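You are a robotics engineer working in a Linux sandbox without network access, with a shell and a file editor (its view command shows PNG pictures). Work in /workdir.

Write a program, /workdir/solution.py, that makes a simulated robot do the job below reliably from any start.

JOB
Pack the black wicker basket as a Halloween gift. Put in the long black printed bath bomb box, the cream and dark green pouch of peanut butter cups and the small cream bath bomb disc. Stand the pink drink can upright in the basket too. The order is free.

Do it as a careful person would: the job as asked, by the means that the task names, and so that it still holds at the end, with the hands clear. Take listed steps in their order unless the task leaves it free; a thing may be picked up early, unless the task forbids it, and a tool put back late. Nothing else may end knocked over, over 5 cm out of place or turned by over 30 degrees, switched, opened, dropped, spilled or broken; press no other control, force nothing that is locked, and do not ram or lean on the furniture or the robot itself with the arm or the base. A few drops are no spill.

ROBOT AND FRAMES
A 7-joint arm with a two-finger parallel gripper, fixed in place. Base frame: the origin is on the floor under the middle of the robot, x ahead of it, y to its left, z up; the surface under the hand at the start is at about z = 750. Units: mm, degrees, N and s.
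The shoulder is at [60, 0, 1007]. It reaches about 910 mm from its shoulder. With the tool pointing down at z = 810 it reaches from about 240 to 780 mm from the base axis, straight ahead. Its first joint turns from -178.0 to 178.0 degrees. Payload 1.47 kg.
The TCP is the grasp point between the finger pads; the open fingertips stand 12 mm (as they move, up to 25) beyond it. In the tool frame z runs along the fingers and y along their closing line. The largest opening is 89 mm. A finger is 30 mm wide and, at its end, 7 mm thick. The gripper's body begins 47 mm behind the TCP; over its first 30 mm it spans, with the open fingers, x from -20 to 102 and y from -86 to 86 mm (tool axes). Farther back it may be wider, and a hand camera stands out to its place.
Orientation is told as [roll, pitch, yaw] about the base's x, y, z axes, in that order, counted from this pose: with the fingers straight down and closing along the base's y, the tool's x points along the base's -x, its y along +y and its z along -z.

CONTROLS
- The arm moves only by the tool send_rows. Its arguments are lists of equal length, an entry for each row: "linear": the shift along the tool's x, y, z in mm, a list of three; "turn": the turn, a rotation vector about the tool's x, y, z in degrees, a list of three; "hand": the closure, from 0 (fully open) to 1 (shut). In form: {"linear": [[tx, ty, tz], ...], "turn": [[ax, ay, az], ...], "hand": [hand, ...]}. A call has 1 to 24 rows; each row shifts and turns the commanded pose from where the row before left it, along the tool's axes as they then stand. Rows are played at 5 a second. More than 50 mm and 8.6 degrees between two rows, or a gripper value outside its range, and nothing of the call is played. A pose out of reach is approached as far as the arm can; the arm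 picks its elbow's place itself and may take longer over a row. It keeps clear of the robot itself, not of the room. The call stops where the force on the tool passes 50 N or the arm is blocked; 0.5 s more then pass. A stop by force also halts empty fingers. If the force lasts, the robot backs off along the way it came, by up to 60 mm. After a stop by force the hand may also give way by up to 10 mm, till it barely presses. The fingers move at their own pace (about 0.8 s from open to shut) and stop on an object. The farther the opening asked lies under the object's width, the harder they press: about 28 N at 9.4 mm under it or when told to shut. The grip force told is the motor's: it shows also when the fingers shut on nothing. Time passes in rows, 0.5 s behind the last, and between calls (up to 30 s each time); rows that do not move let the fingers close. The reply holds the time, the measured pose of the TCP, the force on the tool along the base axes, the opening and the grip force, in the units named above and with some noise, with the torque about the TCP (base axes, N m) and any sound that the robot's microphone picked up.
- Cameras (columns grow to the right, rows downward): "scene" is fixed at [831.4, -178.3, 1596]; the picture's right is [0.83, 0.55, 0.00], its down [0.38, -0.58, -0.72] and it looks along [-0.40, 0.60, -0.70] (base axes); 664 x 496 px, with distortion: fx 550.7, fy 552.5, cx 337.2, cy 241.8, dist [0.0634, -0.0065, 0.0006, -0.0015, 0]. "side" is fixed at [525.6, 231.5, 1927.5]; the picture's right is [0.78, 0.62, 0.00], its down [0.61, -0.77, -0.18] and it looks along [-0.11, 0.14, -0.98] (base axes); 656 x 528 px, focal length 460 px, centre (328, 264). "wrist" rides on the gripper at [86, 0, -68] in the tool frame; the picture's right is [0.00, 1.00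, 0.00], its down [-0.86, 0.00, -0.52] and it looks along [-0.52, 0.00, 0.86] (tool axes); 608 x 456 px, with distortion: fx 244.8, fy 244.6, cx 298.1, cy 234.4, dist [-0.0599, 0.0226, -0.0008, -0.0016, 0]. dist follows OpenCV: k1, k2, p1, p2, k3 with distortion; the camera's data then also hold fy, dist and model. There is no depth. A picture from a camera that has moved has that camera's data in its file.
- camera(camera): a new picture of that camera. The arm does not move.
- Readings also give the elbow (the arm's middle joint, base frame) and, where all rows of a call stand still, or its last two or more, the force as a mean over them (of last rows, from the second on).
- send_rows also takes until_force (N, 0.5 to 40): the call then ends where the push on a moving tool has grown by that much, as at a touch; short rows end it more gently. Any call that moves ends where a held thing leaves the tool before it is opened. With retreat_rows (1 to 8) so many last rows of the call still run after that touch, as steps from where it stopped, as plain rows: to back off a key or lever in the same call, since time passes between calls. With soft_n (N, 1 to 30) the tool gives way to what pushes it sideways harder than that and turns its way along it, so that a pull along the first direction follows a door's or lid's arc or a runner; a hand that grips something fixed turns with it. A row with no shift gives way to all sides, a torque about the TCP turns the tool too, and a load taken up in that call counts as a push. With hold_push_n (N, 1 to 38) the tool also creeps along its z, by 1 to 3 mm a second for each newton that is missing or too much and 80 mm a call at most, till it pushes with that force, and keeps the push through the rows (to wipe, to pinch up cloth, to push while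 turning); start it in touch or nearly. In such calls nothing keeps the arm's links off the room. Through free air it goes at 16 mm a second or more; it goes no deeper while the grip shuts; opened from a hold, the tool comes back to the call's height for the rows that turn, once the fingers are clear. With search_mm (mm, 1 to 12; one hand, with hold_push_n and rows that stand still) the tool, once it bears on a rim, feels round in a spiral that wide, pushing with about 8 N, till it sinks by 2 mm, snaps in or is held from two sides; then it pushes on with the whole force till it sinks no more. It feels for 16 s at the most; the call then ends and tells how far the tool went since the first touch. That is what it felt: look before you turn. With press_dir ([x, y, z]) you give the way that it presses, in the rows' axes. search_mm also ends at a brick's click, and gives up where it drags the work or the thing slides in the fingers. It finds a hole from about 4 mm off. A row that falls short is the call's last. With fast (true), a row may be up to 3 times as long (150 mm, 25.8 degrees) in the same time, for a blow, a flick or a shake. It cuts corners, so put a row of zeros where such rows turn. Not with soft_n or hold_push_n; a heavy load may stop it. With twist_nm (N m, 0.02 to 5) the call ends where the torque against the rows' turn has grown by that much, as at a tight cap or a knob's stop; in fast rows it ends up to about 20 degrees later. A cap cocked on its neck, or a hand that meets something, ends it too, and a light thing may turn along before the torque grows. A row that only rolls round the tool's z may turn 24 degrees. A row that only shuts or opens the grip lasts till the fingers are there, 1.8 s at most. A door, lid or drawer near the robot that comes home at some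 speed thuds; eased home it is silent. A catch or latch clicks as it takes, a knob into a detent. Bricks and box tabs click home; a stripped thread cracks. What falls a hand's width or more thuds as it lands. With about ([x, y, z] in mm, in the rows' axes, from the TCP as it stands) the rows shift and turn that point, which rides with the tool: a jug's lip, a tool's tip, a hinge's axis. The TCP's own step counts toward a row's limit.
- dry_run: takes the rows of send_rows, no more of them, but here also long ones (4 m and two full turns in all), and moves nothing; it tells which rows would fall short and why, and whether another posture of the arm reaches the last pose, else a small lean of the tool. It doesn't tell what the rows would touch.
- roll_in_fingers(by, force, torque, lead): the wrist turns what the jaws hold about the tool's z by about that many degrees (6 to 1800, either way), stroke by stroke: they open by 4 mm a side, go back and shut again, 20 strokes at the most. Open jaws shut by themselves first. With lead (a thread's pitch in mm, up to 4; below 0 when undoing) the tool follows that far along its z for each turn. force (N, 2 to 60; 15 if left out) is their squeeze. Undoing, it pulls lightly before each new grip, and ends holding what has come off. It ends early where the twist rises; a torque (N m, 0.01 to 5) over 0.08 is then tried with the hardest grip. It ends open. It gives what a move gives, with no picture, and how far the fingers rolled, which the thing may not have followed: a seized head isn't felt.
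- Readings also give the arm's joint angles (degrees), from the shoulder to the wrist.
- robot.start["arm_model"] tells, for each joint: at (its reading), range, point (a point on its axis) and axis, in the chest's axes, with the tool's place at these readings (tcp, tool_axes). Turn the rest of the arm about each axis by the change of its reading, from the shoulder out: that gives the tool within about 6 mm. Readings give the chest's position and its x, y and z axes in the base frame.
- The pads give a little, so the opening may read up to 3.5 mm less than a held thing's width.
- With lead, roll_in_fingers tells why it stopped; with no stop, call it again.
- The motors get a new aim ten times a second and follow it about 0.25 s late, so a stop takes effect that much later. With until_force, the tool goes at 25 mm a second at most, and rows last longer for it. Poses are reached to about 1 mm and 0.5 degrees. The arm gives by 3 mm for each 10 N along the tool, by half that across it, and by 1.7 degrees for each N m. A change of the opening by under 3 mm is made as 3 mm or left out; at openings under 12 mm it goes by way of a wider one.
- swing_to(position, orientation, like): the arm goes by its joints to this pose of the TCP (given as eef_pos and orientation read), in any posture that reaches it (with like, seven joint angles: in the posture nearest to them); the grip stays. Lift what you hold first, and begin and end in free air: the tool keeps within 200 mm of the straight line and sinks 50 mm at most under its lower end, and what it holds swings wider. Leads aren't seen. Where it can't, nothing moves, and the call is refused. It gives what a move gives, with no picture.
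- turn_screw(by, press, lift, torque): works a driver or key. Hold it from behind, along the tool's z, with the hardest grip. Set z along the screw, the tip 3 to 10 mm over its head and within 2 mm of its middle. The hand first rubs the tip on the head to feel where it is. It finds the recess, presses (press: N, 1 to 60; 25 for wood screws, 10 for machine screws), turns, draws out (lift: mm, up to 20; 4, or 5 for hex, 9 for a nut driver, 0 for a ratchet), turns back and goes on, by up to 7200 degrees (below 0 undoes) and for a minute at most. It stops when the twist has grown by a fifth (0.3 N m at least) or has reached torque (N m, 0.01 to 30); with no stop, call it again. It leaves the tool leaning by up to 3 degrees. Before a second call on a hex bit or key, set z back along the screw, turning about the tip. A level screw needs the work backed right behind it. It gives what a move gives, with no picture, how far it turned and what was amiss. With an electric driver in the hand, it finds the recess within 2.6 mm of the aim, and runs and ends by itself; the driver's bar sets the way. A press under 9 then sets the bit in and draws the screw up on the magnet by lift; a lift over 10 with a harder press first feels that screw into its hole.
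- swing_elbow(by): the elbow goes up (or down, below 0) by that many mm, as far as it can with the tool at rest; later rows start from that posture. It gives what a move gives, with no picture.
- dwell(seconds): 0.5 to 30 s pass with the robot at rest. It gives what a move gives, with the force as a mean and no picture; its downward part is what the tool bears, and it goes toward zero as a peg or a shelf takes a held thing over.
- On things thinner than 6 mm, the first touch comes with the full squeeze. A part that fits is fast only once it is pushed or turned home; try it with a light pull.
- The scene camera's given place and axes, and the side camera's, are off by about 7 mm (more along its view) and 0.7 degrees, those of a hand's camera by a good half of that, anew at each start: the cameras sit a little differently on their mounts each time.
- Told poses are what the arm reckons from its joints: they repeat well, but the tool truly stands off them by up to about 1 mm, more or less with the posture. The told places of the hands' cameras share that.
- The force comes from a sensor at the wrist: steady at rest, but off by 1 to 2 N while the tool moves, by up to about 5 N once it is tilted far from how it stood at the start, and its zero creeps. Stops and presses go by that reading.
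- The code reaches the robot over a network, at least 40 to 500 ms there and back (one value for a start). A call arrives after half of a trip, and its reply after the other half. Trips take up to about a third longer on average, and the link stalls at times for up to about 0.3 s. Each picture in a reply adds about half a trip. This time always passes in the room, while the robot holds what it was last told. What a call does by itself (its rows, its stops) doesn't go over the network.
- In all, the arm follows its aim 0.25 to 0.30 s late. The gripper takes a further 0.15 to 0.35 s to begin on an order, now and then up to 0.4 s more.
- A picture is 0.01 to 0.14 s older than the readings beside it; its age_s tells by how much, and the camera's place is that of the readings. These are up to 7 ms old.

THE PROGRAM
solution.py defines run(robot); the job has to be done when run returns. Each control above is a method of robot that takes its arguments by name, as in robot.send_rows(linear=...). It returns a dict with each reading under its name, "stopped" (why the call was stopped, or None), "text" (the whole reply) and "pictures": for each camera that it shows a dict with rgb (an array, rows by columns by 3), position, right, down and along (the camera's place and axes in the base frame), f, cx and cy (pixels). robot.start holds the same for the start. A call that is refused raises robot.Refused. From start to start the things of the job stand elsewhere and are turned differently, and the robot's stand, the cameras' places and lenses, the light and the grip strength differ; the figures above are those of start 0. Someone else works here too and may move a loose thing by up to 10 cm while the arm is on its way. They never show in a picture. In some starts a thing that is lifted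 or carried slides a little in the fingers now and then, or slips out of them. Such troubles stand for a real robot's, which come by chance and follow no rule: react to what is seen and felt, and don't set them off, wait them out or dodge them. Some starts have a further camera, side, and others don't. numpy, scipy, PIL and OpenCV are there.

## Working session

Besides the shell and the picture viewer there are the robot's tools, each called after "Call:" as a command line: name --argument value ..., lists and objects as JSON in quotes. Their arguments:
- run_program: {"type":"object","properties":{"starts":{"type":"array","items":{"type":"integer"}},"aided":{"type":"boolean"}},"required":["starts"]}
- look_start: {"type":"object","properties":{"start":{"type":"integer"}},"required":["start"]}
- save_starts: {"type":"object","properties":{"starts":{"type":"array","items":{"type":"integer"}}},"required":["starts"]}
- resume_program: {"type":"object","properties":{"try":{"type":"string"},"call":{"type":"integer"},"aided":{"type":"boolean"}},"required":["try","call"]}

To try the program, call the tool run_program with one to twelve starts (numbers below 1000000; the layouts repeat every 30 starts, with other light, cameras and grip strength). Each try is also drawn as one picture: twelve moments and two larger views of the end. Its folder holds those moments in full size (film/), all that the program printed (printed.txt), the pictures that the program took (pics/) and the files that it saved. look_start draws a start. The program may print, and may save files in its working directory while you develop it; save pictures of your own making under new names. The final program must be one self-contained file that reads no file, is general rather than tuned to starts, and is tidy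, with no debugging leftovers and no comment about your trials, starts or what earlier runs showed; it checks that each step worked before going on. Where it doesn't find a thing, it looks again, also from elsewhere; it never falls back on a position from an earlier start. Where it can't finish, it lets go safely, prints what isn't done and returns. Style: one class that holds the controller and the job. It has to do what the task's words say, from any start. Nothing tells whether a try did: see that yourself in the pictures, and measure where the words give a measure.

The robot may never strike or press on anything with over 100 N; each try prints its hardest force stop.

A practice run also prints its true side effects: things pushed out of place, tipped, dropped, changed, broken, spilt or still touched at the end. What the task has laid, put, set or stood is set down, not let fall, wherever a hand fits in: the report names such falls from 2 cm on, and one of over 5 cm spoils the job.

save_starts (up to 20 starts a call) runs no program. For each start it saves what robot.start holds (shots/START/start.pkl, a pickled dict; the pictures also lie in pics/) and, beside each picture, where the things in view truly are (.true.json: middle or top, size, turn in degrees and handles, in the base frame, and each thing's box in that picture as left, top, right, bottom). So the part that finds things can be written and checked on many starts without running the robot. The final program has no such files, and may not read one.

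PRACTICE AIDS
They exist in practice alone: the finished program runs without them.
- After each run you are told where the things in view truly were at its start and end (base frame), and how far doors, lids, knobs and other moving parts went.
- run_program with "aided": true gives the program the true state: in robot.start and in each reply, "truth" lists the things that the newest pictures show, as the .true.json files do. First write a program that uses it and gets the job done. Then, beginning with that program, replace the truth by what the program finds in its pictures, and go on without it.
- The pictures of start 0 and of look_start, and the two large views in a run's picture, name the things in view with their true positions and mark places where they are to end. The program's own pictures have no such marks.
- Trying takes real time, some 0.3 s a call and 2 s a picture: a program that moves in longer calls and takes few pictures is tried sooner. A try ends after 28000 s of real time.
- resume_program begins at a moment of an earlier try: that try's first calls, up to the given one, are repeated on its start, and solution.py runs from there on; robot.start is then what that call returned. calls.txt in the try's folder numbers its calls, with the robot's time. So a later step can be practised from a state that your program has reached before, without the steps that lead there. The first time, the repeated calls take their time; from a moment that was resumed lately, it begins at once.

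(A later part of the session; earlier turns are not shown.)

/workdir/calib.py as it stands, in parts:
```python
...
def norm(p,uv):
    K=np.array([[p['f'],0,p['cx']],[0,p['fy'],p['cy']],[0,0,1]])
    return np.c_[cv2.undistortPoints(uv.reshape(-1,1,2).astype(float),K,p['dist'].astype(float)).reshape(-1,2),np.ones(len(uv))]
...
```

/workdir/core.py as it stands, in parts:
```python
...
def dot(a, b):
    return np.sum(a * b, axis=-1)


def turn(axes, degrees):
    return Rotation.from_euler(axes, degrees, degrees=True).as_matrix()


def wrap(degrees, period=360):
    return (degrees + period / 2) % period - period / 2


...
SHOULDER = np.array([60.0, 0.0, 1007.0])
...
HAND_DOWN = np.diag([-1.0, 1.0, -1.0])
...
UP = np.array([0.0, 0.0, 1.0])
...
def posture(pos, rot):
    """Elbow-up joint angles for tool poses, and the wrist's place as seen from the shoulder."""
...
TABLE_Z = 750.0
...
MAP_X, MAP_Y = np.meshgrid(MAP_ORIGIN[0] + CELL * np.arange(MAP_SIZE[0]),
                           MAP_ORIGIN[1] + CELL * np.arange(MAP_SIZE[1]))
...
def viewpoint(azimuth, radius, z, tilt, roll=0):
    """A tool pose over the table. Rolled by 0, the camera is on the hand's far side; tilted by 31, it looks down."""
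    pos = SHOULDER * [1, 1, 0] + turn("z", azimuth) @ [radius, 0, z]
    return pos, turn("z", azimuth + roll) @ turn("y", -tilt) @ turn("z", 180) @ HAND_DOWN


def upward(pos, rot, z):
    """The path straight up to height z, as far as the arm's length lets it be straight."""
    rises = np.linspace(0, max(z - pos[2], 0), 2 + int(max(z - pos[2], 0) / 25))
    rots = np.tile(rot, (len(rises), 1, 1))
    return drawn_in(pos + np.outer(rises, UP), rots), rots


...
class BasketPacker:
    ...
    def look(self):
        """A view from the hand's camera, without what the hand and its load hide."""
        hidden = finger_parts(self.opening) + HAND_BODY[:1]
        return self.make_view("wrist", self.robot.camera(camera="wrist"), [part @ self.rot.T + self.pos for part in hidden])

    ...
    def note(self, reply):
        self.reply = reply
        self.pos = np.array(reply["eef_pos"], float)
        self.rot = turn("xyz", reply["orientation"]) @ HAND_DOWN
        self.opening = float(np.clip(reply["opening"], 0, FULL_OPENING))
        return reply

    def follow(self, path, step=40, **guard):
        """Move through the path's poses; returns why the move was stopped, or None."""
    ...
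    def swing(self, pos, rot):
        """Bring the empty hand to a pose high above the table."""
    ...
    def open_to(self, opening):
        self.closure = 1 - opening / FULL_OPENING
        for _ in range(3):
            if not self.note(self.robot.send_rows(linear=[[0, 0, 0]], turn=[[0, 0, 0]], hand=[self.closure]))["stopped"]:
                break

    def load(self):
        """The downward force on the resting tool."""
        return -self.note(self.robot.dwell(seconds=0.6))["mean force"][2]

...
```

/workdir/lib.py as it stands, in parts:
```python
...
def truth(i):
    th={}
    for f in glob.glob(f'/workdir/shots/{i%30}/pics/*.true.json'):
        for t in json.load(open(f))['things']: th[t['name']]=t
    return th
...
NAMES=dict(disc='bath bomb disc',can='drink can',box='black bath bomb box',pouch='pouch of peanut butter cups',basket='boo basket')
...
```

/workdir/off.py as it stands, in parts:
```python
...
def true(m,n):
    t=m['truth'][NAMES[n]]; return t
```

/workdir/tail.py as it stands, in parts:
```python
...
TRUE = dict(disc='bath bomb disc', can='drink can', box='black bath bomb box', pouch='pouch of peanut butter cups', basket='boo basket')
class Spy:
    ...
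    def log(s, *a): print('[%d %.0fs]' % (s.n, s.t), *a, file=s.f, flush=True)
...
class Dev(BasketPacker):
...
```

View /workdir/v/a.png

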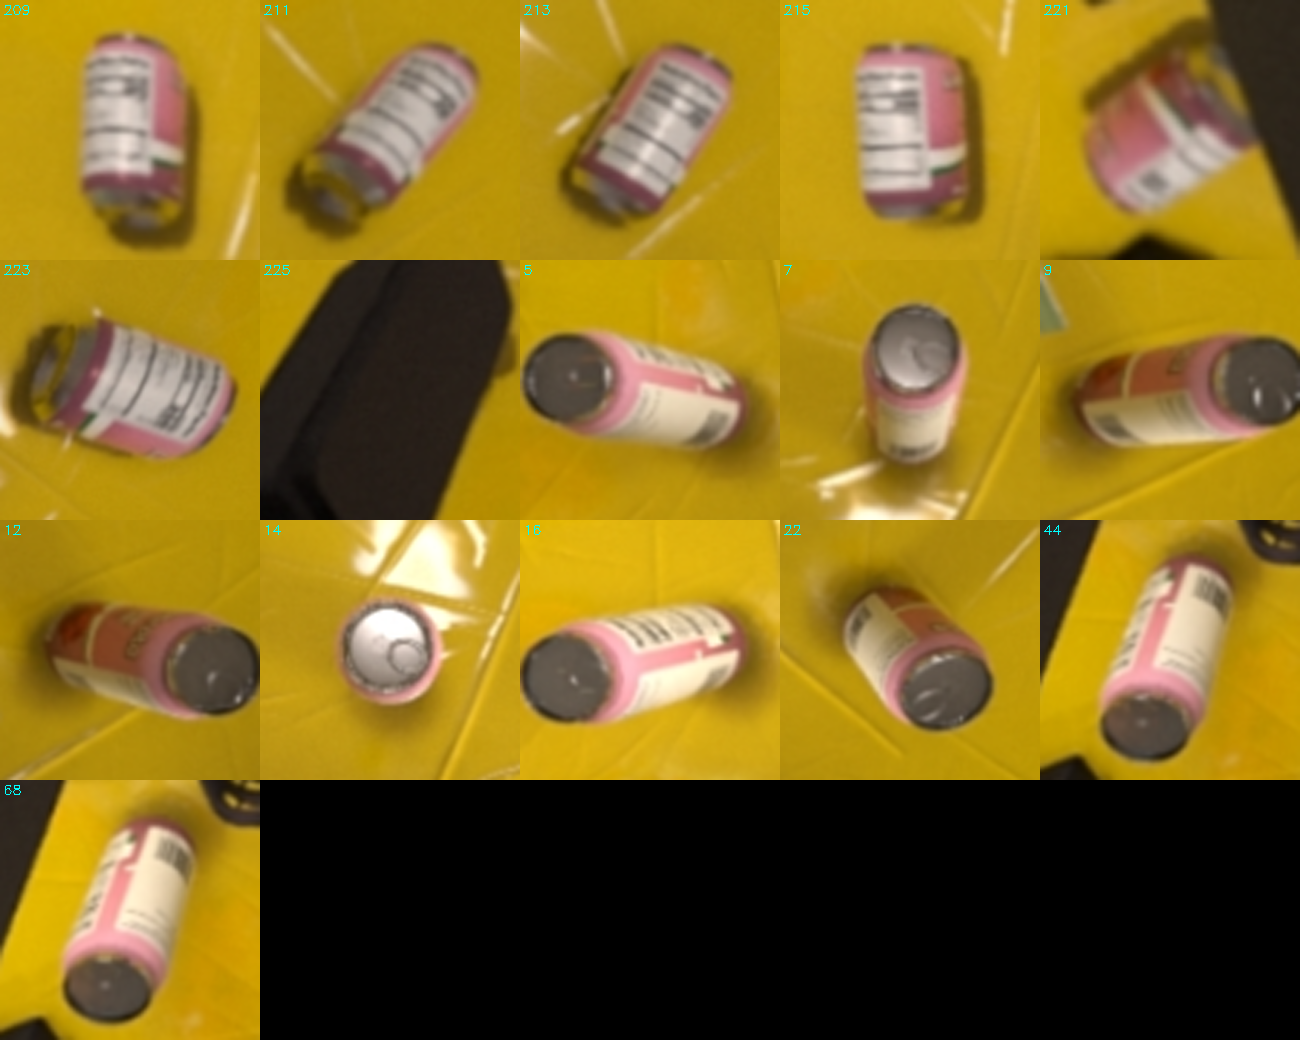

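```bash
cd /workdir && cat lib.py | head -50; python3 - <<'E'
import json,glob,numpy as np
for s in range(30):
    T={}
    for f in glob.glob(f'shots/{s}/pics/*.true.json'):
        j=json.load(open(f)); 
        for t in (j if isinstance(j,list) else j.get('things',[])): T[t['name']]=t
    o=[]
    for n in ('black bath bomb box','drink can','pouch of peanut butter cups'):
        if n not in T: o.append('-'); continue
        c=np.array(T[n]['centre']); d=sorted((round(np.hypot(*(np.array(t['centre'])-c)[:2])),k[:8]) for k,t in T.items() if k!=n and 'centre' in t)[0]
        o.append('r%d az%d y%s %s'%(np.hypot(c[0]-60,c[1]),np.degrees(np.arctan2(c[1],c[0]-60)),T[n].get('yaw'),d))
    print(s,*o,sep=' | ')
E
```

```text
import json, glob, pickle, numpy as np, cv2
from scipy.spatial.transform import Rotation as Ro
np.set_printoptions(precision=2,suppress=True,linewidth=200)
def loadpic(png):
    d=json.load(open(png[:-4]+'.json'))
    d={k:(np.array(v) if isinstance(v,list) else v) for k,v in d.items()}
    d['rgb']=cv2.imread(png)[:,:,::-1].copy()
    return d
def proj(p,X):
    X=np.asarray(X,float).reshape(-1,3)-p['position']
    z=X@p['along']; x=X@p['right']/z; y=X@p['down']/z
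    k1,k2,p1,p2,k3=p.get('dist',np.zeros(5))
    r2=x*x+y*y; g=1+k1*r2+k2*r2*r2
    return np.c_[p['f']*(x*g+2*p1*x*y+p2*(r2+2*x*x))+p['cx'],p.get('fy',p['f'])*(y*g+p1*(r2+2*y*y)+2*p2*x*y)+p['cy']]
def ray(p,u,v):
    K=np.array([[p['f'],0,p['cx']],[0,p.get('fy',p['f']),p['cy']],[0,0,1]])
    x,y=cv2.undistortPoints(np.array([[[u,v]]],float),K,np.array(p.get('dist',np.zeros(5)),float))[0,0]
    d=p['right']*x+p['down']*y+p['along']; return d/np.linalg.norm(d)
def truth(i):
    th={}
    for f in glob.glob(f'/workdir/shots/{i%30}/pics/*.true.json'):
        for t in json.load(open(f))['things']: th[t['name']]=t
    return th
def views(d,cal=True):
    x=pickle.load(open('/workdir/calib.pkl','rb')).get(d,np.zeros(6)) if cal else np.zeros(6)
    out=[]
    for f in sorted(glob.glob(d+'/pics/*wrist.png')):
        p=loadpic(f); A=np.c_[p['right'],p['down'],p['along']]
        p['position']=p['position']+A@x[:3]; A=A@Ro.from_rotvec(x[3:],degrees=True).as_matrix()
        p['right'],p['down'],p['along']=A.T; p['file']=f; out.append(p)
    return out
def Rz(a): return Ro.from_euler('z',a,degrees=True).as_matrix()
NAMES=dict(disc='bath bomb disc',can='drink can',box='black bath bomb box',pouch='pouch of peanut butter cups',basket='boo basket')
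def tpose(i,n):
    t=truth(i)[NAMES[n]]; return np.array([*t['centre'][:2],750.]),Rz(t['yaw'])
def startno(d): return int(d.split('start')[1].split('/')[0].split('_')[0])
0 | r823 az43 y-157.0 (279, 'drink ca') | r832 az63 y10.0 (279, 'black ba') | r666 az17 y36.0 (289, 'boo bask')
1 | r678 az-17 y104.0 (244, 'boo bask') | r674 az13 y-104.0 (134, 'bath bom') | r852 az-49 y56.0 (448, 'black ba')
2 | r770 az47 y-24.0 (319, 'boo bask') | r529 az76 y11.0 (104, 'bath bom') | r688 az11 y-53.0 (319, 'boo bask')
3 | r778 az8 y1.0 (300, 'drink ca') | r765 az31 y4.0 (300, 'black ba') | r635 az-30 y108.0 (448, 'boo bask')
4 | r799 az39 y47.0 (337, 'drink ca') | r648 az63 y-73.0 (208, 'bath bom') | r772 az11 y75.0 (384, 'black ba')
5 | r765 az60 y-83.0 (313, 'bath bom') | r471 az86 y123.0 (143, 'bath bom') | r754 az12 y131.0 (413, 'boo bask')
6 | r730 az40 y-102.0 (275, 'drink ca') | r717 az62 y-143.0 (275, 'black ba') | r779 az3 y-78.0 (470, 'boo bask')
7 | r794 az37 y91.0 (365, 'boo bask') | r416 az86 y108.0 (132, 'bath bom') | r714 az5 y-172.0 (401, 'boo bask')
8 | r743 az-10 y37.0 (376, 'boo bask') | r479 az45 y-123.0 (131, 'bath bom') | r516 az-51 y171.0 (284, 'boo bask')
9 | r767 az-38 y49.0 (352, 'drink ca') | r664 az-11 y10.0 (291, 'bath bom') | r639 az-78 y175.0 (424, 'boo bask')
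10 | r592 az6 y-114.0 (258, 'drink ca') | r699 az27 y122.0 (258, 'black ba') | r797 az-45 y77.0 (493, 'boo bask')
11 | r735 az-38 y132.0 (257, 'drink ca') | r535 az-23 y-14.0 (257, 'black ba') | r745 az-86 y135.0 (472, 'boo bask')
12 | r769 az50 y-164.0 (263, 'drink ca') | r559 az64 y69.0 (131, 'bath bom') | r743 az9 y171.0 (330, 'boo bask')
13 | r799 az-11 y-14.0 (308, 'pouch of') | r739 az18 y173.0 (366, 'bath bom') | r605 az-31 y174.0 (253, 'boo bask')
14 | r779 az49 y-43.0 (244, 'drink ca') | r656 az66 y68.0 (244, 'black ba') | r730 az6 y-139.0 (405, 'boo bask')
15 | r762 az-47 y-114.0 (391, 'boo bask') | r407 az0 y123.0 (86, 'bath bom') | r752 az-84 y95.0 (467, 'boo bask')
16 | r770 az53 y-162.0 (131, 'drink ca') | r759 az63 y-140.0 (131, 'black ba') | r720 az11 y-143.0 (413, 'boo bask')
17 | r830 az39 y31.0 (358, 'boo bask') | r657 az90 y-13.0 (175, 'bath bom') | r760 az6 y-146.0 (453, 'black ba')
18 | r771 az41 y175.0 (300, 'boo bask') | r768 az64 y135.0 (285, 'bath bom') | r721 az9 y117.0 (363, 'boo bask')
19 | r750 az-3 y72.0 (389, 'pouch of') | r534 az43 y-93.0 (115, 'bath bom') | r557 az-33 y-170.0 (309, 'boo bask')
20 | r798 az32 y107.0 (311, 'boo bask') | r544 az61 y-24.0 (142, 'bath bom') | r786 az4 y-56.0 (397, 'black ba')
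21 | r829 az-46 y-179.0 (239, 'drink ca') | r686 az-32 y-158.0 (233, 'bath bom') | r766 az-78 y53.0 (332, 'boo bask')
22 | r774 az-4 y135.0 (204, 'drink ca') | r694 az10 y-53.0 (204, 'black ba') | r628 az-43 y87.0 (331, 'boo bask')
23 | r792 az46 y37.0 (329, 'drink ca') | r587 az67 y129.0 (213, 'bath bom') | r752 az4 y-10.0 (421, 'boo bask')
24 | r744 az38 y178.0 (317, 'boo bask') | r545 az86 y-67.0 (186, 'bath bom') | r701 az4 y-74.0 (396, 'boo bask')
25 | r805 az41 y30.0 (314, 'drink ca') | r825 az64 y102.0 (308, 'bath bom') | r671 az15 y83.0 (323, 'boo bask')
26 | r747 az43 y-84.0 (127, 'bath bom') | r509 az70 y-148.0 (113, 'bath bom') | r694 az6 y-19.0 (337, 'bath bom')
27 | r659 az15 y-114.0 (207, 'bath bom') | r543 az42 y-90.0 (132, 'bath bom') | r589 az-29 y21.0 (198, 'ink pad')
28 | r753 az45 y-14.0 (283, 'boo bask') | r607 az73 y16.0 (102, 'bath bom') | r803 az16 y-169.0 (394, 'black ba')
29 | r760 az12 y-42.0 (369, 'bath bom') | r404 az52 y-3.0 (229, 'bath bom') | r629 az-41 y98.0 (514, 'boo bask')
```

```bash
cd /workdir && cat > exp_box.py <<'E'

def run(robot):
    spy = Spy(robot); d = Dev(spy); T = spy.th; N = spy.busy = TRUE['box']
    d.clutter = np.zeros(MAP_X.shape, np.float32); d.mount = np.zeros(6); opn = lambda o: BasketPacker.open_to(d, o)
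    def go(pos, rot, **k): return d.follow(([pos], [rot]), **k)
    def st(*a): spy.log('RES', *a, 'box', T[N]['centre'], T[N].get('yaw'), T[N].get('tilt'), 'tcp', d.pos, 'open', d.opening, 'f', d.reply['force'])
    def frame():
        t = T[N]; F = turn('z', t['yaw']); c = np.array(t['centre'], float)
        if dot(F[:, 1], c - SHOULDER) < 0: F = F @ turn('z', 180)
        return c * [1, 1, 0] + TABLE_Z * UP, F          # y away from the robot
    def hand(F, lean):   # lean>0: the hand leans to the near side
        opts = [F @ turn('x', lean) @ turn('z', y) @ HAND_DOWN for y in (0, 180)]
        return min(opts, key=lambda r: abs(posture(frame()[0] + 40 * UP, r)[0][6]))
    try:
        if N not in T:
            d.swing(*viewpoint(0, 450, 1230, 33)); d.look()
        if T[N]['centre'][2] > 790:
            c, F = frame(); r = hand(F, 0); p = c + F @ [0, -60, 98]
            d.swing(p + 280 * UP, r); opn(0); go(p, r); go(p + F @ [0, 75, 0], r, step=6); go(d.pos + 120 * UP, r); d.look(); st('knocked')
        for lean in (45, 35, 55):
            c, F = frame(); r = hand(F, lean); t = np.radians(lean)
            a = np.array([0, -54, 10.]); b = np.array([0, -54 + 26 / np.tan(t), 36.]); w = np.linalg.norm(b - a)
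            tip = -91 + np.sqrt(55**2 - (w / 2 - 9) ** 2) + 61
            p = c + F @ (a + b) / 2 - tip * r[:, 2]
            go(p - 70 * r[:, 2] + 30 * UP, r); opn(w + 8); go(p - 20 * r[:, 2], r); go(p + 3 * r[:, 2], r, step=4, until_force=4); st('at', lean, w)
            opn(0); st('closed')
            go(d.pos + 25 * UP, r, step=4); d.look(); st('lifted')
            go(d.pos - 22 * UP, r, step=4, until_force=4); opn(80); go(d.pos - 60 * r[:, 2], r); d.look(); st('back')
    except Exception: spy.log(traceback.format_exc())
E
cat core.py tail.py exp_box.py > solution.py
```

```text
(no output)
```

Call:
run_program --starts '[10]' --aided true

```text
start 10: the program ran to its end; ended at 21 s after 9 calls; force stops 0; side effects: basket is still touched; picture: runs/014_start10/film.png
truly, at the start (base frame, mm): black bath bomb box middle [648.0, 70.0, 804.0], turned -114.0 degrees; boo basket middle [415.0, -120.0, 846.0], turned 90.0 degrees; pouch of peanut butter cups middle [620.0, -568.0, 847.0], turned 77.0 degrees; drink can middle [679.0, 326.0, 807.0], turned 122.0 degrees; basket top [415.0, -120.0, 756.0], turned 90.0 degrees; bath bomb disc middle [340.0, 401.0, 773.0], turned -111.0 degrees
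truly, at the end (base frame, mm): black bath bomb box middle [716.0, 40.0, 768.0], turned -114.0 degrees; boo basket middle [441.0, -120.0, 846.0], turned 85.0 degrees; pouch of peanut butter cups middle [620.0, -568.0, 847.0], turned 77.0 degrees; drink can middle [679.0, 326.0, 807.0], turned 122.0 degrees; basket top [441.0, -120.0, 756.0], turned 85.0 degrees; bath bomb disc middle [340.0, 401.0, 773.0], turned -111.0 degrees; bath bomb box flap middle [663.0, -75.0, 768.0], turned to 0.0 degrees (shut 0.0, open 150.0); pouch of crispy chocolates middle [550.0, 365.0, 845.0], turned 78.0 degrees; wooden gift tag middle [760.0, -325.0, 752.0], turned 98.0 degrees; halloween tumbler middle [715.0, 465.0, 836.0], turned 100.0 degrees; wooden gift tag middle [680.0, -350.0, 752.0], turned 40.0 degrees; tumbler lid middle [715.0, 465.0, 920.0], turned 100.0 degrees; navy box lid middle [872.0, 431.0, 777.0], turned 102.0 degrees; candy corn plush toy middle [1000.0, 400.0, 824.0]
truly, parts that move: bath bomb box flap turns from 0 (shut) to 150 (open) degrees: 0 at the start, 0 to 0 on the way, 0 at the end
```

```bash
cd /workdir && python3 - <<'E'
from lib import *
for s in range(30):
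    T=truth(s); P=np.array([t['centre'][:2] for k,t in T.items() if 'centre' in t and 'black bath' not in k and 'flap' not in k]); R=np.array([200 if 'basket' in k else 60 for k,t in T.items() if 'centre' in t and 'black bath' not in k and 'flap' not in k])
    b=np.array(T[NAMES['basket']]['centre'][:2]); bx=np.array(T[NAMES['box']]['centre'][:2]); azb=np.degrees(np.arctan2(bx[1],bx[0]-60))
    best=max(((np.min(np.linalg.norm(P-p,axis=1)-R),r,a) for r in (550,600,650) for a in np.arange(azb-20,azb+21,5) for p in [np.array([60+r*np.cos(np.radians(a)),r*np.sin(np.radians(a))])]))
    print(s,np.round(best),round(azb),end=' | ')
E
```

```text
0 [ 56. 650.  64.] 44 | 1 [ 81. 650.  -3.] -18 | 2 [113. 650.  63.] 48 | 3 [150. 650. -11.] 9 | 4 [ 61. 650.  19.] 39 | 5 [ 91. 650.  66.] 61 | 6 [ 63. 650.  50.] 40 | 7 [103. 650.  57.] 37 | 8 [163. 650.   9.] -11 | 9 [123. 650. -59.] -39 | 10 [151. 650.   7.] 7 | 11 [106. 650. -38.] -38 | 12 [ 70. 650.  56.] 51 | 13 [ 49. 650.   8.] -12 | 14 [ 76. 650.  55.] 50 | 15 [158. 650. -27.] -47 | 16 [133. 600.  74.] 54 | 17 [ 79. 650.  19.] 39 | 18 [ 67. 650.  57.] 42 | 19 [138. 650.  17.] -3 | 20 [ 77. 650.  53.] 33 | 21 [ 45. 600. -27.] -47 | 22 [101. 650.  -4.] -4 | 23 [ 62. 650.  56.] 46 | 24 [ 78. 650.  53.] 38 | 25 [ 63. 650.  62.] 42 | 26 [110. 650.  58.] 43 | 27 [121. 650.  -5.] 15 | 28 [ 55. 650.  61.] 46 | 29 [132. 650.  -7.] 13 | 
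```

```bash
cd /workdir && python3 - <<'E'
s=open('exp_box.py').read()
s=s.replace("""            c, F = frame(); r = hand(F, 0); p = c + F @ [0, -60, 98]
            d.swing(p + 280 * UP, r); opn(0); go(p, r); go(p + F @ [0, 75, 0], r, step=6)""","""            c, F = frame(); r = hand(F, 0); d.swing(*[a[-1] for a in upward(c + 80 * UP, r, 1100)]); opn(70); go(c + 180 * UP, r); go(c + 80 * UP, r); opn(0); go(d.pos + 20 * UP, r)
            r = turn('z', wrap(5 - T[N]['yaw'], 180)) @ r; go(np.array([700, 60, 850.]), r); go(d.pos - 20 * UP, r, step=5); opn(70); go(d.pos + 60 * UP, r); d.look()
            c, F = frame(); r = hand(F, 0); p = c + F @ [0, -50, 112]
            go(p + 60 * UP, r); opn(0); go(p, r); go(p + F @ [0, 75, 0], r, step=6)""")
s=s.replace("if dot(F[:, 1], c - SHOULDER) < 0:","if F[1, 1] < 0:")
open('exp_box.py','w').write(s)
E
cat core.py tail.py exp_box.py > solution.py
```

```text
(no output)
```

Call:
run_program --starts '[8]' --aided true

```text
start 8: the program ran to its end; ended at 7 s after 3 calls; force stops 0; side effects: none; picture: runs/015_start8/film.png
truly, at the start (base frame, mm): black bath bomb box middle [790.0, -140.0, 804.0], turned 37.0 degrees; boo basket middle [415.0, -120.0, 846.0], turned 90.0 degrees; pouch of peanut butter cups middle [384.0, -402.0, 847.0], turned 171.0 degrees; drink can middle [394.0, 344.0, 807.0], turned -123.0 degrees; basket top [415.0, -120.0, 756.0], turned 90.0 degrees; bath bomb disc middle [337.0, 226.0, 773.0], turned 41.0 degrees
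truly, at the end (base frame, mm): black bath bomb box middle [790.0, -140.0, 804.0], turned 37.0 degrees; boo basket middle [415.0, -120.0, 846.0], turned 90.0 degrees; pouch of peanut butter cups middle [384.0, -402.0, 847.0], turned 171.0 degrees; drink can middle [394.0, 344.0, 807.0], turned -123.0 degrees; basket top [415.0, -120.0, 756.0], turned 90.0 degrees; bath bomb disc middle [337.0, 226.0, 773.0], turned 41.0 degrees; bath bomb box flap middle [891.0, -63.0, 803.0], turned to 0.0 degrees (shut 0.0, open 150.0); wooden gift tag middle [760.0, -325.0, 752.0], turned 98.0 degrees; wooden gift tag middle [680.0, -350.0, 752.0], turned 40.0 degrees
truly, parts that move: bath bomb box flap turns from 0 (shut) to 150 (open) degrees: 0 at the start, 0 to 0 on the way, 0 at the end
```

```bash
cd /workdir && cut -c1-220 runs/015_start8/log.txt
```

```text
[3 7s] Traceback (most recent call last):
  File "solution.py", line 1228, in run
    c, F = frame(); r = hand(F, 0); d.swing(*[a[-1] for a in upward(c + 80 * UP, r, 1100)]); opn(70); go(c + 180 * UP, r); go(c + 80 * UP, r); opn(0); go(d.pos + 20 * UP, r)
                                                                                                      ~~^^^^^^^^^^^^^^^^^
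  File "solution.py", line 1215, in go
    def go(pos, rot, **k): return d.follow(([pos], [rot]), **k)
                                  ~~~~~~~~^^^^^^^^^^^^^^^^^^^^^
  File "solution.py", line 943, in follow
    raise Setback("the arm fell short of a pose")
<run_path>.Setback: the arm fell short of a pose
```

```bash
cd /workdir && sed -i 's/np.array(\[700, 60, 850.\])/np.array([700, 40, 850.])/; s/go(d.pos + 60 \* UP, r); d.look()/go(d.pos + 50 * UP, r); d.look()/; s/go(p + 60 \* UP, r); opn(0)/go(p + 20 * UP, r); opn(0)/; s/go(d.pos + 120 \* UP, r); d.look(); st/go(d.pos + 30 * UP, r); d.look(); st/' exp_box.py; cat core.py tail.py exp_box.py > solution.py
```

```text
(no output)
```

Call:
run_program --starts '[10]' --aided true

```text
start 10: the program ran to its end; ended at 72 s after 51 calls; force stops 0; side effects: none; picture: runs/016_start10/film.png
truly, at the start (base frame, mm): black bath bomb box middle [648.0, 70.0, 804.0], turned -114.0 degrees; boo basket middle [415.0, -120.0, 846.0], turned 90.0 degrees; pouch of peanut butter cups middle [620.0, -568.0, 847.0], turned 77.0 degrees; drink can middle [679.0, 326.0, 807.0], turned 122.0 degrees; basket top [415.0, -120.0, 756.0], turned 90.0 degrees; bath bomb disc middle [340.0, 401.0, 773.0], turned -111.0 degrees
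truly, at the end (base frame, mm): black bath bomb box middle [696.0, 209.0, 768.0], turned -161.0 degrees; boo basket middle [415.0, -120.0, 846.0], turned 90.0 degrees; pouch of peanut butter cups middle [620.0, -568.0, 847.0], turned 77.0 degrees; drink can middle [679.0, 326.0, 807.0], turned 122.0 degrees; basket top [415.0, -120.0, 756.0], turned 90.0 degrees; bath bomb disc middle [340.0, 401.0, 773.0], turned -111.0 degrees; bath bomb box flap middle [577.0, 167.0, 768.0], turned to 0.0 degrees (shut 0.0, open 150.0); wooden gift tag middle [760.0, -325.0, 752.0], turned 98.0 degrees; pouch of crispy chocolates middle [550.0, 365.0, 845.0], turned 78.0 degrees; wooden gift tag middle [680.0, -350.0, 752.0], turned 40.0 degrees; candy corn plush toy middle [1000.0, 400.0, 824.0]; halloween tumbler middle [715.0, 465.0, 836.0], turned 100.0 degrees; navy box lid middle [872.0, 431.0, 777.0], turned 102.0 degrees; tumbler lid middle [715.0, 465.0, 920.0], turned 100.0 degrees
truly, parts that move: bath bomb box flap turns from 0 (shut) to 150 (open) degrees: 0 at the start, 0 to 0 on the way, 0 at the end
```

```bash
cd /workdir && cut -c1-220 runs/016_start10/log.txt
```

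```text
[17 27s] RES knocked box [693.0, 114.0, 768.0] -175.0 90 tcp [697.8  65.9 890.7] open 0.0 f [-0.1, 0.1, 0.3]
[21 35s] RES at 45 36.76955262170048 box [693.0, 114.0, 768.0] -175.0 90 tcp [697.7  57.2 787. ] open 44.4 f [-0.1, -0.1, 0.5]
[22 37s] RES closed box [694.0, 121.0, 768.0] -174.0 90 tcp [700.8  53.4 800. ] open 7.2 f [-1.1, -4.5, 16.1]
[23 38s] STOP send_rows  row 7: the held thing left the tool [697.1, 57.2, 809.1] [0.4, 0.1, 0.5] open 0.0
[24 38s] RES lifted box [691.0, 128.0, 768.0] -175.0 90 tcp [697.1  57.2 809.1] open 0.0 f [0.4, 0.1, 0.5]
[25 40s] STOP send_rows  row 4: FORCE [697.2, 57.1, 803.0] [0.0, -0.1, 1.0] open 0.0
[28 42s] RES back box [692.0, 128.0, 768.0] -175.0 90 tcp [700.4  14.6 844.8] open 80.4 f [0.0, 0.1, 0.3]
[32 48s] RES at 35 45.329616686148555 box [692.0, 129.0, 768.0] -175.0 90 tcp [695.8  81.8 788.4] open 53.2 f [0.5, 0.1, 0.7]
[33 50s] STOP send_rows  row 1: the held thing left the tool [700.2, 76.0, 804.7] [0.1, -1.4, 5.7] open 2.0
[34 51s] RES closed box [694.0, 144.0, 768.0] -175.0 90 tcp [700.3  76.  805.5] open 0.0 f [-0.6, -1.6, 7.1]
[35 52s] STOP send_rows  row 4: the held thing left the tool [699.3, 78.0, 813.9] [0.3, 0.0, 0.2] open 0.0
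[36 52s] RES lifted box [693.0, 144.0, 768.0] -175.0 90 tcp [699.3  78.  813.9] open 0.0 f [0.3, 0.0, 0.2]
[37 54s] STOP send_rows  row 4: FORCE [699.5, 77.3, 806.8] [0.2, -0.5, 0.9] open 0.0
[40 56s] RES back box [694.0, 145.0, 768.0] -175.0 90 tcp [701.7  44.  855.6] open 79.6 f [0.0, 0.5, -0.2]
[44 63s] STOP send_rows  row 6: FORCE [700.3, 80.1, 787.2] [0.1, -0.1, 0.7] open 39.6
[44 63s] RES at 55 31.74013930779786 box [696.0, 209.0, 768.0] -161.0 90 tcp [700.3  80.1 787.2] open 39.6 f [0.1, -0.1, 0.7]
[45 65s] RES closed box [696.0, 209.0, 768.0] -161.0 90 tcp [699.5  80.6 787.1] open 0.0 f [0.0, 0.0, 0.2]
[47 67s] RES lifted box [696.0, 209.0, 768.0] -161.0 90 tcp [699.6  80.4 812.4] open 0.0 f [0.1, 0.6, 0.4]
[51 72s] RES back box [696.0, 209.0, 768.0] -161.0 90 tcp [703.7  31.7 824.6] open 79.6 f [-0.4, 0.6, 0.1]
```

```bash
cd /workdir && python3 - <<'E'
s=open('exp_box.py').read()
s=s[:s.index("        for lean in (45, 35, 55):")]+'''        for lean, opening, slope in ((45, 89, 1.0), (20, 0, 1.0)):
            c, F = frame(); r = hand(F, lean); sgn = np.sign(dot(r[:, 1], F[:, 1]))
            tip = np.array([0, -sgn * opening / 2 if opening else sgn * 7, -91 + np.sqrt(55**2 - (opening / 2 - 9) ** 2) + 61])
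            at = lambda y, z: c + F @ [0, y, z] - r @ tip
            go(at(-70, 70), r); opn(opening); go(at(-66, 11), r, step=20, until_force=4); go(at(-52, 11), r, step=3); st('at', lean)
            for k in (1, 2, 3, 4):
                go(at(-52 + 7 * k, 11 + 7 * k * slope), r, step=2); st(k)
            go(at(-60, 70), r, step=10); st('off')
    except Exception: spy.log(traceback.format_exc())
'''
open('exp_box.py','w').write(s)
E
cat core.py tail.py exp_box.py > solution.py
```

```text
(no output)
```

Call:
resume_program --try "016_start10" --call 17 --aided true

```text
start 10: the program ran to its end; ended at 59 s after 18 calls; force stops 0; side effects: none; picture: runs/017_start10/film.png
truly, at the start (base frame, mm): black bath bomb box middle [648.0, 70.0, 804.0], turned -114.0 degrees; boo basket middle [415.0, -120.0, 846.0], turned 90.0 degrees; pouch of peanut butter cups middle [620.0, -568.0, 847.0], turned 77.0 degrees; drink can middle [679.0, 326.0, 807.0], turned 122.0 degrees; basket top [415.0, -120.0, 756.0], turned 90.0 degrees; bath bomb disc middle [340.0, 401.0, 773.0], turned -111.0 degrees
truly, at the end (base frame, mm): black bath bomb box middle [688.0, 168.0, 768.0], turned -175.0 degrees; boo basket middle [415.0, -120.0, 846.0], turned 90.0 degrees; pouch of peanut butter cups middle [620.0, -568.0, 847.0], turned 77.0 degrees; drink can middle [679.0, 326.0, 807.0], turned 122.0 degrees; basket top [415.0, -120.0, 756.0], turned 90.0 degrees; bath bomb disc middle [340.0, 401.0, 773.0], turned -111.0 degrees; bath bomb box flap middle [562.0, 155.0, 768.0], turned to 0.0 degrees (shut 0.0, open 150.0); pouch of crispy chocolates middle [550.0, 365.0, 845.0], turned 78.0 degrees; halloween tumbler middle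 [715.0, 465.0, 836.0], turned 100.0 degrees; candy corn plush toy middle [1000.0, 400.0, 824.0]; wooden gift tag middle [760.0, -325.0, 752.0], turned 98.0 degrees; navy box lid middle [872.0, 431.0, 777.0], turned 102.0 degrees; tumbler lid middle [715.0, 465.0, 920.0], turned 100.0 degrees; wooden gift tag middle [680.0, -350.0, 752.0], turned 40.0 degrees
truly, parts that move: bath bomb box flap turns from 0 (shut) to 150 (open) degrees: 0 at the start, 0 to 0 on the way, 0 at the end
```

```bash
cd /workdir && cut -c1-220 runs/017_start10/log.txt
```

```text
[4 35s] RES at 45 box [693.0, 116.0, 768.0] -175.0 90 tcp [696.   85.  800.6] open 88.8 f [0.6, 0.0, 0.5]
[5 37s] RES 1 box [692.0, 122.0, 768.0] -175.0 90 tcp [694.7  91.6 808.3] open 88.8 f [0.1, 0.0, 0.2]
[6 38s] RES 2 box [692.0, 130.0, 768.0] -175.0 90 tcp [694.9  99.5 814.5] open 88.8 f [0.1, -0.2, 0.3]
[7 40s] RES 3 box [691.0, 136.0, 768.0] -175.0 90 tcp [693.3 105.6 822.5] open 88.8 f [0.1, 0.0, 0.0]
[8 41s] RES 4 box [691.0, 142.0, 768.0] -175.0 90 tcp [693.6 113.6 829.4] open 88.8 f [-0.4, -0.2, 1.6]
[9 43s] RES off box [691.0, 142.0, 768.0] -175.0 90 tcp [696.   77.  858.9] open 88.8 f [0.1, -0.2, 0.0]
[13 51s] RES at 20 box [691.0, 147.0, 768.0] -175.0 90 tcp [696.9  75.4 781.5] open 0.0 f [0.2, -0.4, 0.0]
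[14 52s] RES 1 box [690.0, 154.0, 768.0] -174.0 90 tcp [696.4  81.9 788.1] open 0.0 f [0.2, 0.0, -0.2]
[15 54s] RES 2 box [689.0, 162.0, 768.0] -174.0 90 tcp [695.8  89.4 796. ] open 0.0 f [0.2, 0.0, 0.0]
[16 56s] RES 3 box [689.0, 164.0, 768.0] -174.0 90 tcp [694.9  96.  801.2] open 0.0 f [-0.1, -0.3, 0.2]
[17 58s] RES 4 box [688.0, 168.0, 768.0] -175.0 90 tcp [694.3 103.3 810.3] open 0.0 f [0.3, 0.1, 0.1]
[18 59s] RES off box [688.0, 168.0, 768.0] -175.0 90 tcp [697.4  67.3 840.4] open 0.0 f [0.0, 0.2, -0.2]
```

```bash
cd /workdir && python3 - <<'E'
s=open('exp_box.py').read()
s=s[:s.index("        for lean, opening, slope in")]+'''        c, F = frame(); F = F @ turn('z', 180); S, L = 8, 15      # y towards the side to which the box is tipped
        r = F @ turn('x', -L) @ turn('z', 90) @ turn('z', 180) @ HAND_DOWN
        if abs(posture(c + 60 * UP, r)[0][6]) > 170: spy.log('j7')
        tip = np.array([-15, 0, -91 + np.sqrt(55**2 - (20 - 9) ** 2) + 61]); spy.log('cam side', dot(r[:, 0], F[:, 1]))
        p = c + F @ [0, 54 - S, 38] - r @ tip
        go(d.pos + 40 * UP, d.rot); go(p + 60 * UP, r); opn(40); go(p + 6 * UP, r); go(p - 6 * UP, r, step=1, until_force=5); d.load(); st('touch', d.pos - p); p = p * [1, 1, 0] + d.pos * UP
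        def arc(a): a = np.radians(a); return p + F @ [0, 36 * np.sin(a) + S * (1 - np.cos(a)), 36 * (np.cos(a) - 1) + S * np.sin(a) * 0.6]
        for a0 in range(0, 90, 15):
            d.follow(([arc(a) for a in (a0 + 5, a0 + 10, a0 + 15)], [r] * 3)); st(a0 + 15)
        go(d.pos + F @ [0, 30, 10], r, step=3); st('off'); d.look(); st('end')
    except Exception: spy.log(traceback.format_exc())
'''
open('exp_box.py','w').write(s)
E
cat core.py tail.py exp_box.py > solution.py
```

```text
(no output)
```

Call:
resume_program --try "016_start10" --call 17 --aided true

```text
start 10: the program ran to its end; ended at 47 s after 12 calls; force stops 0; side effects: none; picture: runs/018_start10/film.png
truly, at the start (base frame, mm): black bath bomb box middle [648.0, 70.0, 804.0], turned -114.0 degrees; boo basket middle [415.0, -120.0, 846.0], turned 90.0 degrees; pouch of peanut butter cups middle [620.0, -568.0, 847.0], turned 77.0 degrees; drink can middle [679.0, 326.0, 807.0], turned 122.0 degrees; basket top [415.0, -120.0, 756.0], turned 90.0 degrees; bath bomb disc middle [340.0, 401.0, 773.0], turned -111.0 degrees
truly, at the end (base frame, mm): black bath bomb box middle [700.0, 179.0, 768.0], turned -168.0 degrees; boo basket middle [415.0, -120.0, 846.0], turned 90.0 degrees; pouch of peanut butter cups middle [620.0, -568.0, 847.0], turned 77.0 degrees; drink can middle [679.0, 326.0, 807.0], turned 122.0 degrees; basket top [415.0, -120.0, 756.0], turned 90.0 degrees; bath bomb disc middle [340.0, 401.0, 773.0], turned -111.0 degrees; bath bomb box flap middle [576.0, 152.0, 768.0], turned to 0.0 degrees (shut 0.0, open 150.0); wooden gift tag middle [760.0, -325.0, 752.0], turned 98.0 degrees; wooden gift tag middle [680.0, -350.0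, 752.0], turned 40.0 degrees; pouch of crispy chocolates middle [550.0, 365.0, 845.0], turned 78.0 degrees
truly, parts that move: bath bomb box flap turns from 0 (shut) to 150 (open) degrees: 0 at the start, 0 to 0 on the way, 0 at the end
```

```bash
cd /workdir && cut -c1-220 runs/018_start10/log.txt
```

```text
[0 28s] cam side 0.9659258262890683
[6 39s] RES touch [-0.1  0.4 -7. ] box [700.0, 179.0, 768.0] -168.0 90 tcp [698.7  48.  800.2] open 39.6 f [0.1, -0.2, 0.3]
[7 40s] RES 15 box [700.0, 179.0, 768.0] -168.0 90 tcp [699.8  38.5 800. ] open 39.6 f [0.0, 0.0, 0.1]
[8 42s] RES 30 box [700.0, 179.0, 768.0] -168.0 90 tcp [700.2  28.6 798. ] open 39.6 f [-0.2, -0.1, 0.2]
[9 43s] RES 45 box [700.0, 179.0, 768.0] -168.0 90 tcp [701.3  19.4 792.8] open 39.6 f [-0.1, 0.1, -0.2]
[10 44s] RES 60 box [700.0, 179.0, 768.0] -168.0 90 tcp [701.9  12.8 786.3] open 39.6 f [0.3, 0.1, 0.3]
[11 45s] RES 75 box [700.0, 179.0, 768.0] -168.0 90 tcp [702.5   6.9 778.9] open 39.6 f [0.1, -0.1, 0.1]
[12 47s] Traceback (most recent call last):
  File "solution.py", line 1240, in run
    d.follow(([arc(a) for a in (a0 + 5, a0 + 10, a0 + 15)], [r] * 3)); st(a0 + 15)
    ~~~~~~~~^^^^^^^^^^^^^^^^^^^^^^^^^^^^^^^^^^^^^^^^^^^^^^^^^^^^^^^^^
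  File "solution.py", line 943, in follow
    raise Setback("the arm fell short of a pose")
<run_path>.Setback: the arm fell short of a pose
```

```bash
cd /workdir && python3 - <<'E'
s=open('exp_box.py').read()
a=s.index("        c, F = frame(); F = F @ turn('z', 180)"); b=s.index("        def arc")
s=s[:a]+'''        go(d.pos + 40 * UP, d.rot)
        for _ in range(2):
            c, F = frame(); F = F @ turn('z', 180); S, L = 8, 15      # y towards the side to which the box is tipped
            r = F @ turn('x', -L) @ turn('z', 90) @ turn('z', 180) @ HAND_DOWN
            tip = np.array([-15, 0, -91 + np.sqrt(55**2 - (20 - 9) ** 2) + 61])
            p = c + F @ [0, 54 - S, 38] - r @ tip
            go(p + 60 * UP, r); opn(40); go(p + 6 * UP, r); d.look(); st('over')
        go(p - 6 * UP, r, step=1, until_force=5); d.load(); st('touch', d.pos - p); p = p * [1, 1, 0] + d.pos * UP
'''+s[b:]
s=s.replace("range(0, 90, 15)","range(0, 75, 15)")
open('exp_box.py','w').write(s)
E
cat core.py tail.py exp_box.py > solution.py
```

```text
(no output)
```

Call:
resume_program --try "016_start10" --call 17 --aided true

```text
start 10: the program ran to its end; ended at 51 s after 18 calls; force stops 0; side effects: none; picture: runs/019_start10/film.png
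truly, at the start (base frame, mm): black bath bomb box middle [648.0, 70.0, 804.0], turned -114.0 degrees; boo basket middle [415.0, -120.0, 846.0], turned 90.0 degrees; pouch of peanut butter cups middle [620.0, -568.0, 847.0], turned 77.0 degrees; drink can middle [679.0, 326.0, 807.0], turned 122.0 degrees; basket top [415.0, -120.0, 756.0], turned 90.0 degrees; bath bomb disc middle [340.0, 401.0, 773.0], turned -111.0 degrees
truly, at the end (base frame, mm): black bath bomb box middle [700.0, 179.0, 768.0], turned -168.0 degrees; boo basket middle [415.0, -120.0, 846.0], turned 90.0 degrees; pouch of peanut butter cups middle [620.0, -568.0, 847.0], turned 77.0 degrees; drink can middle [679.0, 326.0, 807.0], turned 122.0 degrees; basket top [415.0, -120.0, 756.0], turned 90.0 degrees; bath bomb disc middle [340.0, 401.0, 773.0], turned -111.0 degrees; bath bomb box flap middle [577.0, 152.0, 768.0], turned to 0.0 degrees (shut 0.0, open 150.0); pouch of crispy chocolates middle [550.0, 365.0, 845.0], turned 78.0 degrees; wooden gift tag middle [760.0, -325.0, 752.0], turned 98.0 degrees; wooden gift tag middle [680.0, -350.0, 752.0], turned 40.0 degrees; navy box lid middle [872.0, 431.0, 777.0], turned 102.0 degrees; candy corn plush toy middle [1000.0, 400.0, 824.0]; halloween tumbler middle [715.0, 465.0, 836.0], turned 100.0 degrees; tumbler lid middle [715.0, 465.0, 920.0], turned 100.0 degrees
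truly, parts that move: bath bomb box flap turns from 0 (shut) to 150 (open) degrees: 0 at the start, 0 to 0 on the way, 0 at the end
```

```bash
cd /workdir && cut -c1-220 runs/019_start10/log.txt
```

```text
[5 34s] RES over box [700.0, 179.0, 768.0] -168.0 90 tcp [698.5  47.4 813. ] open 39.6 f [0.1, 0.2, 0.3]
[9 38s] RES over box [700.0, 179.0, 768.0] -168.0 90 tcp [714.3 113.7 813.6] open 39.6 f [0.1, 0.0, 0.8]
[10 41s] STOP send_rows  row 11: FORCE [714.5, 113.6, 808.1] [-0.4, -0.1, 1.2] open 39.6
[11 42s] RES touch [ 0.6 -0.2  1. ] box [700.0, 179.0, 768.0] -168.0 90 tcp [714.5 113.6 808.2] open 39.6 f [-0.2, 0.0, 0.8]
[12 43s] RES 15 box [700.0, 179.0, 768.0] -168.0 90 tcp [714.9 104.5 807.6] open 39.6 f [0.3, -0.3, 0.0]
[13 44s] RES 30 box [700.0, 179.0, 768.0] -168.0 90 tcp [718.   95.1 805.6] open 39.6 f [0.3, 0.2, 0.1]
[14 45s] RES 45 box [700.0, 179.0, 768.0] -168.0 90 tcp [720.1  86.6 801.5] open 39.6 f [-0.3, 0.2, 0.0]
[15 46s] RES 60 box [700.0, 179.0, 768.0] -168.0 90 tcp [720.7  79.2 794.2] open 39.6 f [0.1, -0.1, 0.3]
[16 48s] RES 75 box [700.0, 179.0, 768.0] -168.0 90 tcp [722.9  73.2 785.4] open 39.6 f [0.4, -0.9, -0.3]
[17 51s] RES off box [700.0, 179.0, 768.0] -168.0 90 tcp [729.4  44.5 795.8] open 39.6 f [0.0, -0.1, -0.2]
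[18 51s] RES end box [700.0, 179.0, 768.0] -168.0 90 tcp [729.4  44.5 795.8] open 39.6 f [0.0, -0.1, -0.2]
```

```bash
cd /workdir && python3 - <<'E'
s=open('exp_box.py').read()
a=s.index("        def arc"); b=s.index("        go(d.pos + F @ [0, 30, 10]")
s=s[:a]+'''        def arc(a): a = np.radians(a); return p + F @ [0, 36 * np.sin(a) + S * (1 - np.cos(a)), 36 * (np.cos(a) - 1) + S * np.sin(a) * 0.6 - 2.5]
        def rel(*steps, **k): d.note(spy.send_rows(linear=[(r.T @ x).tolist() for x in steps], turn=[[0, 0, 0]] * len(steps), hand=[d.closure] * len(steps), **k))
        rel(-2.5 * UP); st('pressed')
        for a0 in range(0, 75, 15):
            rel(*np.diff([arc(a) for a in (a0, a0 + 5, a0 + 10, a0 + 15)], axis=0)); st(a0 + 15)
'''+s[b:]
s=s.replace("go(d.pos + 40 * UP, d.rot)\n        for _ in range(2):","for _ in range(1):").replace("go(p + 60 * UP, r); opn(40); go(p + 6 * UP, r); d.look()","opn(40); go(p + 6 * UP, r)")
open('exp_box.py','w').write(s)
E
cat core.py tail.py exp_box.py > solution.py
```

```text
(no output)
```

Call:
resume_program --try "019_start10" --call 26 --aided true

```text
start 10: the program ran to its end; ended at 53 s after 12 calls; force stops 0; side effects: none; picture: runs/020_start10/film.png
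truly, at the start (base frame, mm): black bath bomb box middle [648.0, 70.0, 804.0], turned -114.0 degrees; boo basket middle [415.0, -120.0, 846.0], turned 90.0 degrees; pouch of peanut butter cups middle [620.0, -568.0, 847.0], turned 77.0 degrees; drink can middle [679.0, 326.0, 807.0], turned 122.0 degrees; basket top [415.0, -120.0, 756.0], turned 90.0 degrees; bath bomb disc middle [340.0, 401.0, 773.0], turned -111.0 degrees
truly, at the end (base frame, mm): black bath bomb box middle [701.0, 183.0, 768.0], turned -169.0 degrees; boo basket middle [415.0, -120.0, 846.0], turned 90.0 degrees; pouch of peanut butter cups middle [620.0, -568.0, 847.0], turned 77.0 degrees; drink can middle [679.0, 326.0, 807.0], turned 122.0 degrees; basket top [415.0, -120.0, 756.0], turned 90.0 degrees; bath bomb disc middle [340.0, 401.0, 773.0], turned -111.0 degrees; bath bomb box flap middle [577.0, 158.0, 768.0], turned to 0.0 degrees (shut 0.0, open 150.0); pouch of crispy chocolates middle [550.0, 365.0, 845.0], turned 78.0 degrees; wooden gift tag middle [760.0, -325.0, 752.0], turned 98.0 degrees; wooden gift tag middle [680.0, -350.0, 752.0], turned 40.0 degrees; navy box lid middle [872.0, 431.0, 777.0], turned 102.0 degrees; candy corn plush toy middle [1000.0, 400.0, 824.0]; halloween tumbler middle [715.0, 465.0, 836.0], turned 100.0 degrees; tumbler lid middle [715.0, 465.0, 920.0], turned 100.0 degrees
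truly, parts that move: bath bomb box flap turns from 0 (shut) to 150 (open) degrees: 0 at the start, 0 to 0 on the way, 0 at the end
```

```bash
cd /workdir && cut -c1-220 runs/020_start10/log.txt; tail -22 runs/019_start10/calls.txt
```

```text
[2 39s] RES over box [700.0, 179.0, 768.0] -168.0 90 tcp [713.7 113.7 813.2] open 39.6 f [0.1, -0.1, 0.3]
[3 42s] STOP send_rows  row 11: FORCE [714.4, 113.7, 808.0] [-0.1, 0.0, 1.4] open 39.6
[4 43s] RES touch [ 0.5 -0.1  0.8] box [700.0, 179.0, 768.0] -168.0 90 tcp [714.4 113.7 808. ] open 39.6 f [-0.3, 0.0, 1.2]
[5 44s] RES pressed box [700.0, 179.0, 768.0] -168.0 90 tcp [714.6 113.7 807.8] open 39.6 f [-0.1, -0.5, 4.0]
[6 45s] RES 15 box [702.0, 173.0, 781.0] -168.0 75 tcp [716.8 104.5 806.7] open 39.6 f [-1.2, -0.2, 3.2]
[7 46s] RES 30 box [704.0, 162.0, 793.0] -168.0 58 tcp [718.6  93.6 804.2] open 39.6 f [-0.3, -0.4, 3.8]
[8 48s] RES 45 box [707.0, 150.0, 803.0] -169.0 40 tcp [719.9  86.5 798.5] open 39.6 f [-0.2, -0.2, 1.1]
[9 49s] RES 60 box [701.0, 183.0, 768.0] -169.0 90 tcp [721.5  78.9 791.1] open 39.6 f [0.1, 0.2, 0.0]
[10 50s] RES 75 box [701.0, 183.0, 768.0] -169.0 90 tcp [722.6  74.2 783.8] open 39.6 f [-0.1, 0.5, 0.3]
[11 53s] RES off box [701.0, 183.0, 768.0] -169.0 90 tcp [728.8  44.5 793.3] open 39.6 f [0.0, 0.2, -0.1]
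[12 53s] RES end box [701.0, 183.0, 768.0] -169.0 90 tcp [728.8  44.5 793.3] open 39.6 f [0.0, 0.2, -0.1]
14 23.3 s send_rows
15 26.5 s send_rows
16 27.4 s send_rows
17 27.5 s camera
18 28.9 s send_rows
19 31.9 s send_rows
20 33.3 s send_rows
21 34.2 s send_rows
22 34.5 s camera
23 35.9 s send_rows
24 36.7 s send_rows
25 37.7 s send_rows
26 37.8 s camera
27 40.7 s send_rows
28 41.8 s dwell
29 43.0 s send_rows
30 44.2 s send_rows
31 45.4 s send_rows
32 46.5 s send_rows
33 47.7 s send_rows
34 50.6 s send_rows
35 50.6 s camera
```

```bash
cd /workdir && python3 - <<'E'
s=open('exp_box.py').read()
s=s[:s.index("    try:")]+'''    def rel(*steps, **k): d.note(spy.send_rows(linear=[(d.rot.T @ x).tolist() for x in steps], turn=[[0, 0, 0]] * len(steps), hand=[d.closure] * len(steps), **k))
    try:
        for S, L in ((8, 10), (3, 10), (14, 10), (8, 20), (18, 10)):
            c, F = frame(); F = F @ turn('z', 180)
            r = F @ turn('x', -L) @ turn('z', 90) @ turn('z', 180) @ HAND_DOWN
            if T[N]['centre'][2] > 790:
                p = c + F @ [0, 60, 112]; go(d.pos * [1, 1, 0] + 880 * UP, r); go(p, r); go(p + F @ [0, -80, 0], r, step=6); d.look(); st('knocked'); c, F = frame(); F = F @ turn('z', 180)
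                r = F @ turn('x', -L) @ turn('z', 90) @ turn('z', 180) @ HAND_DOWN
            tip = np.array([-15, 0, -91 + np.sqrt(55**2 - (20 - 9) ** 2) + 61])
            p = c + F @ [0, 54 - S, 36 + S * np.sin(np.radians(L))] - r @ tip
            go(p + 6 * UP, r); go(p - 6 * UP, r, step=1, until_force=5); st('touch', S, L, d.pos - p)
            way = np.array([(0, 0), (0, -2), (0, -4), (4, -4), (8, -4), (12, -4.5), (16, -5), (19, -6.5), (21.5, -9), (23, -12), (24, -15), (24, -18), (24, -21), (24, -24), (24, -26), (24, -28)])
            steps = np.diff(np.outer(way[:, 0], F[:, 1]) + np.outer(way[:, 1], UP), axis=0)
            for k in range(0, 15, 3): rel(*steps[k:k + 3]); st(way[k + 3])
            go(d.pos + F @ [0, 25, 5], r, step=3); d.look(); st('end')
    except Exception: spy.log(traceback.format_exc())
'''
open('exp_box.py','w').write(s)
E
cat core.py tail.py exp_box.py > solution.py
```

```text
(no output)
```

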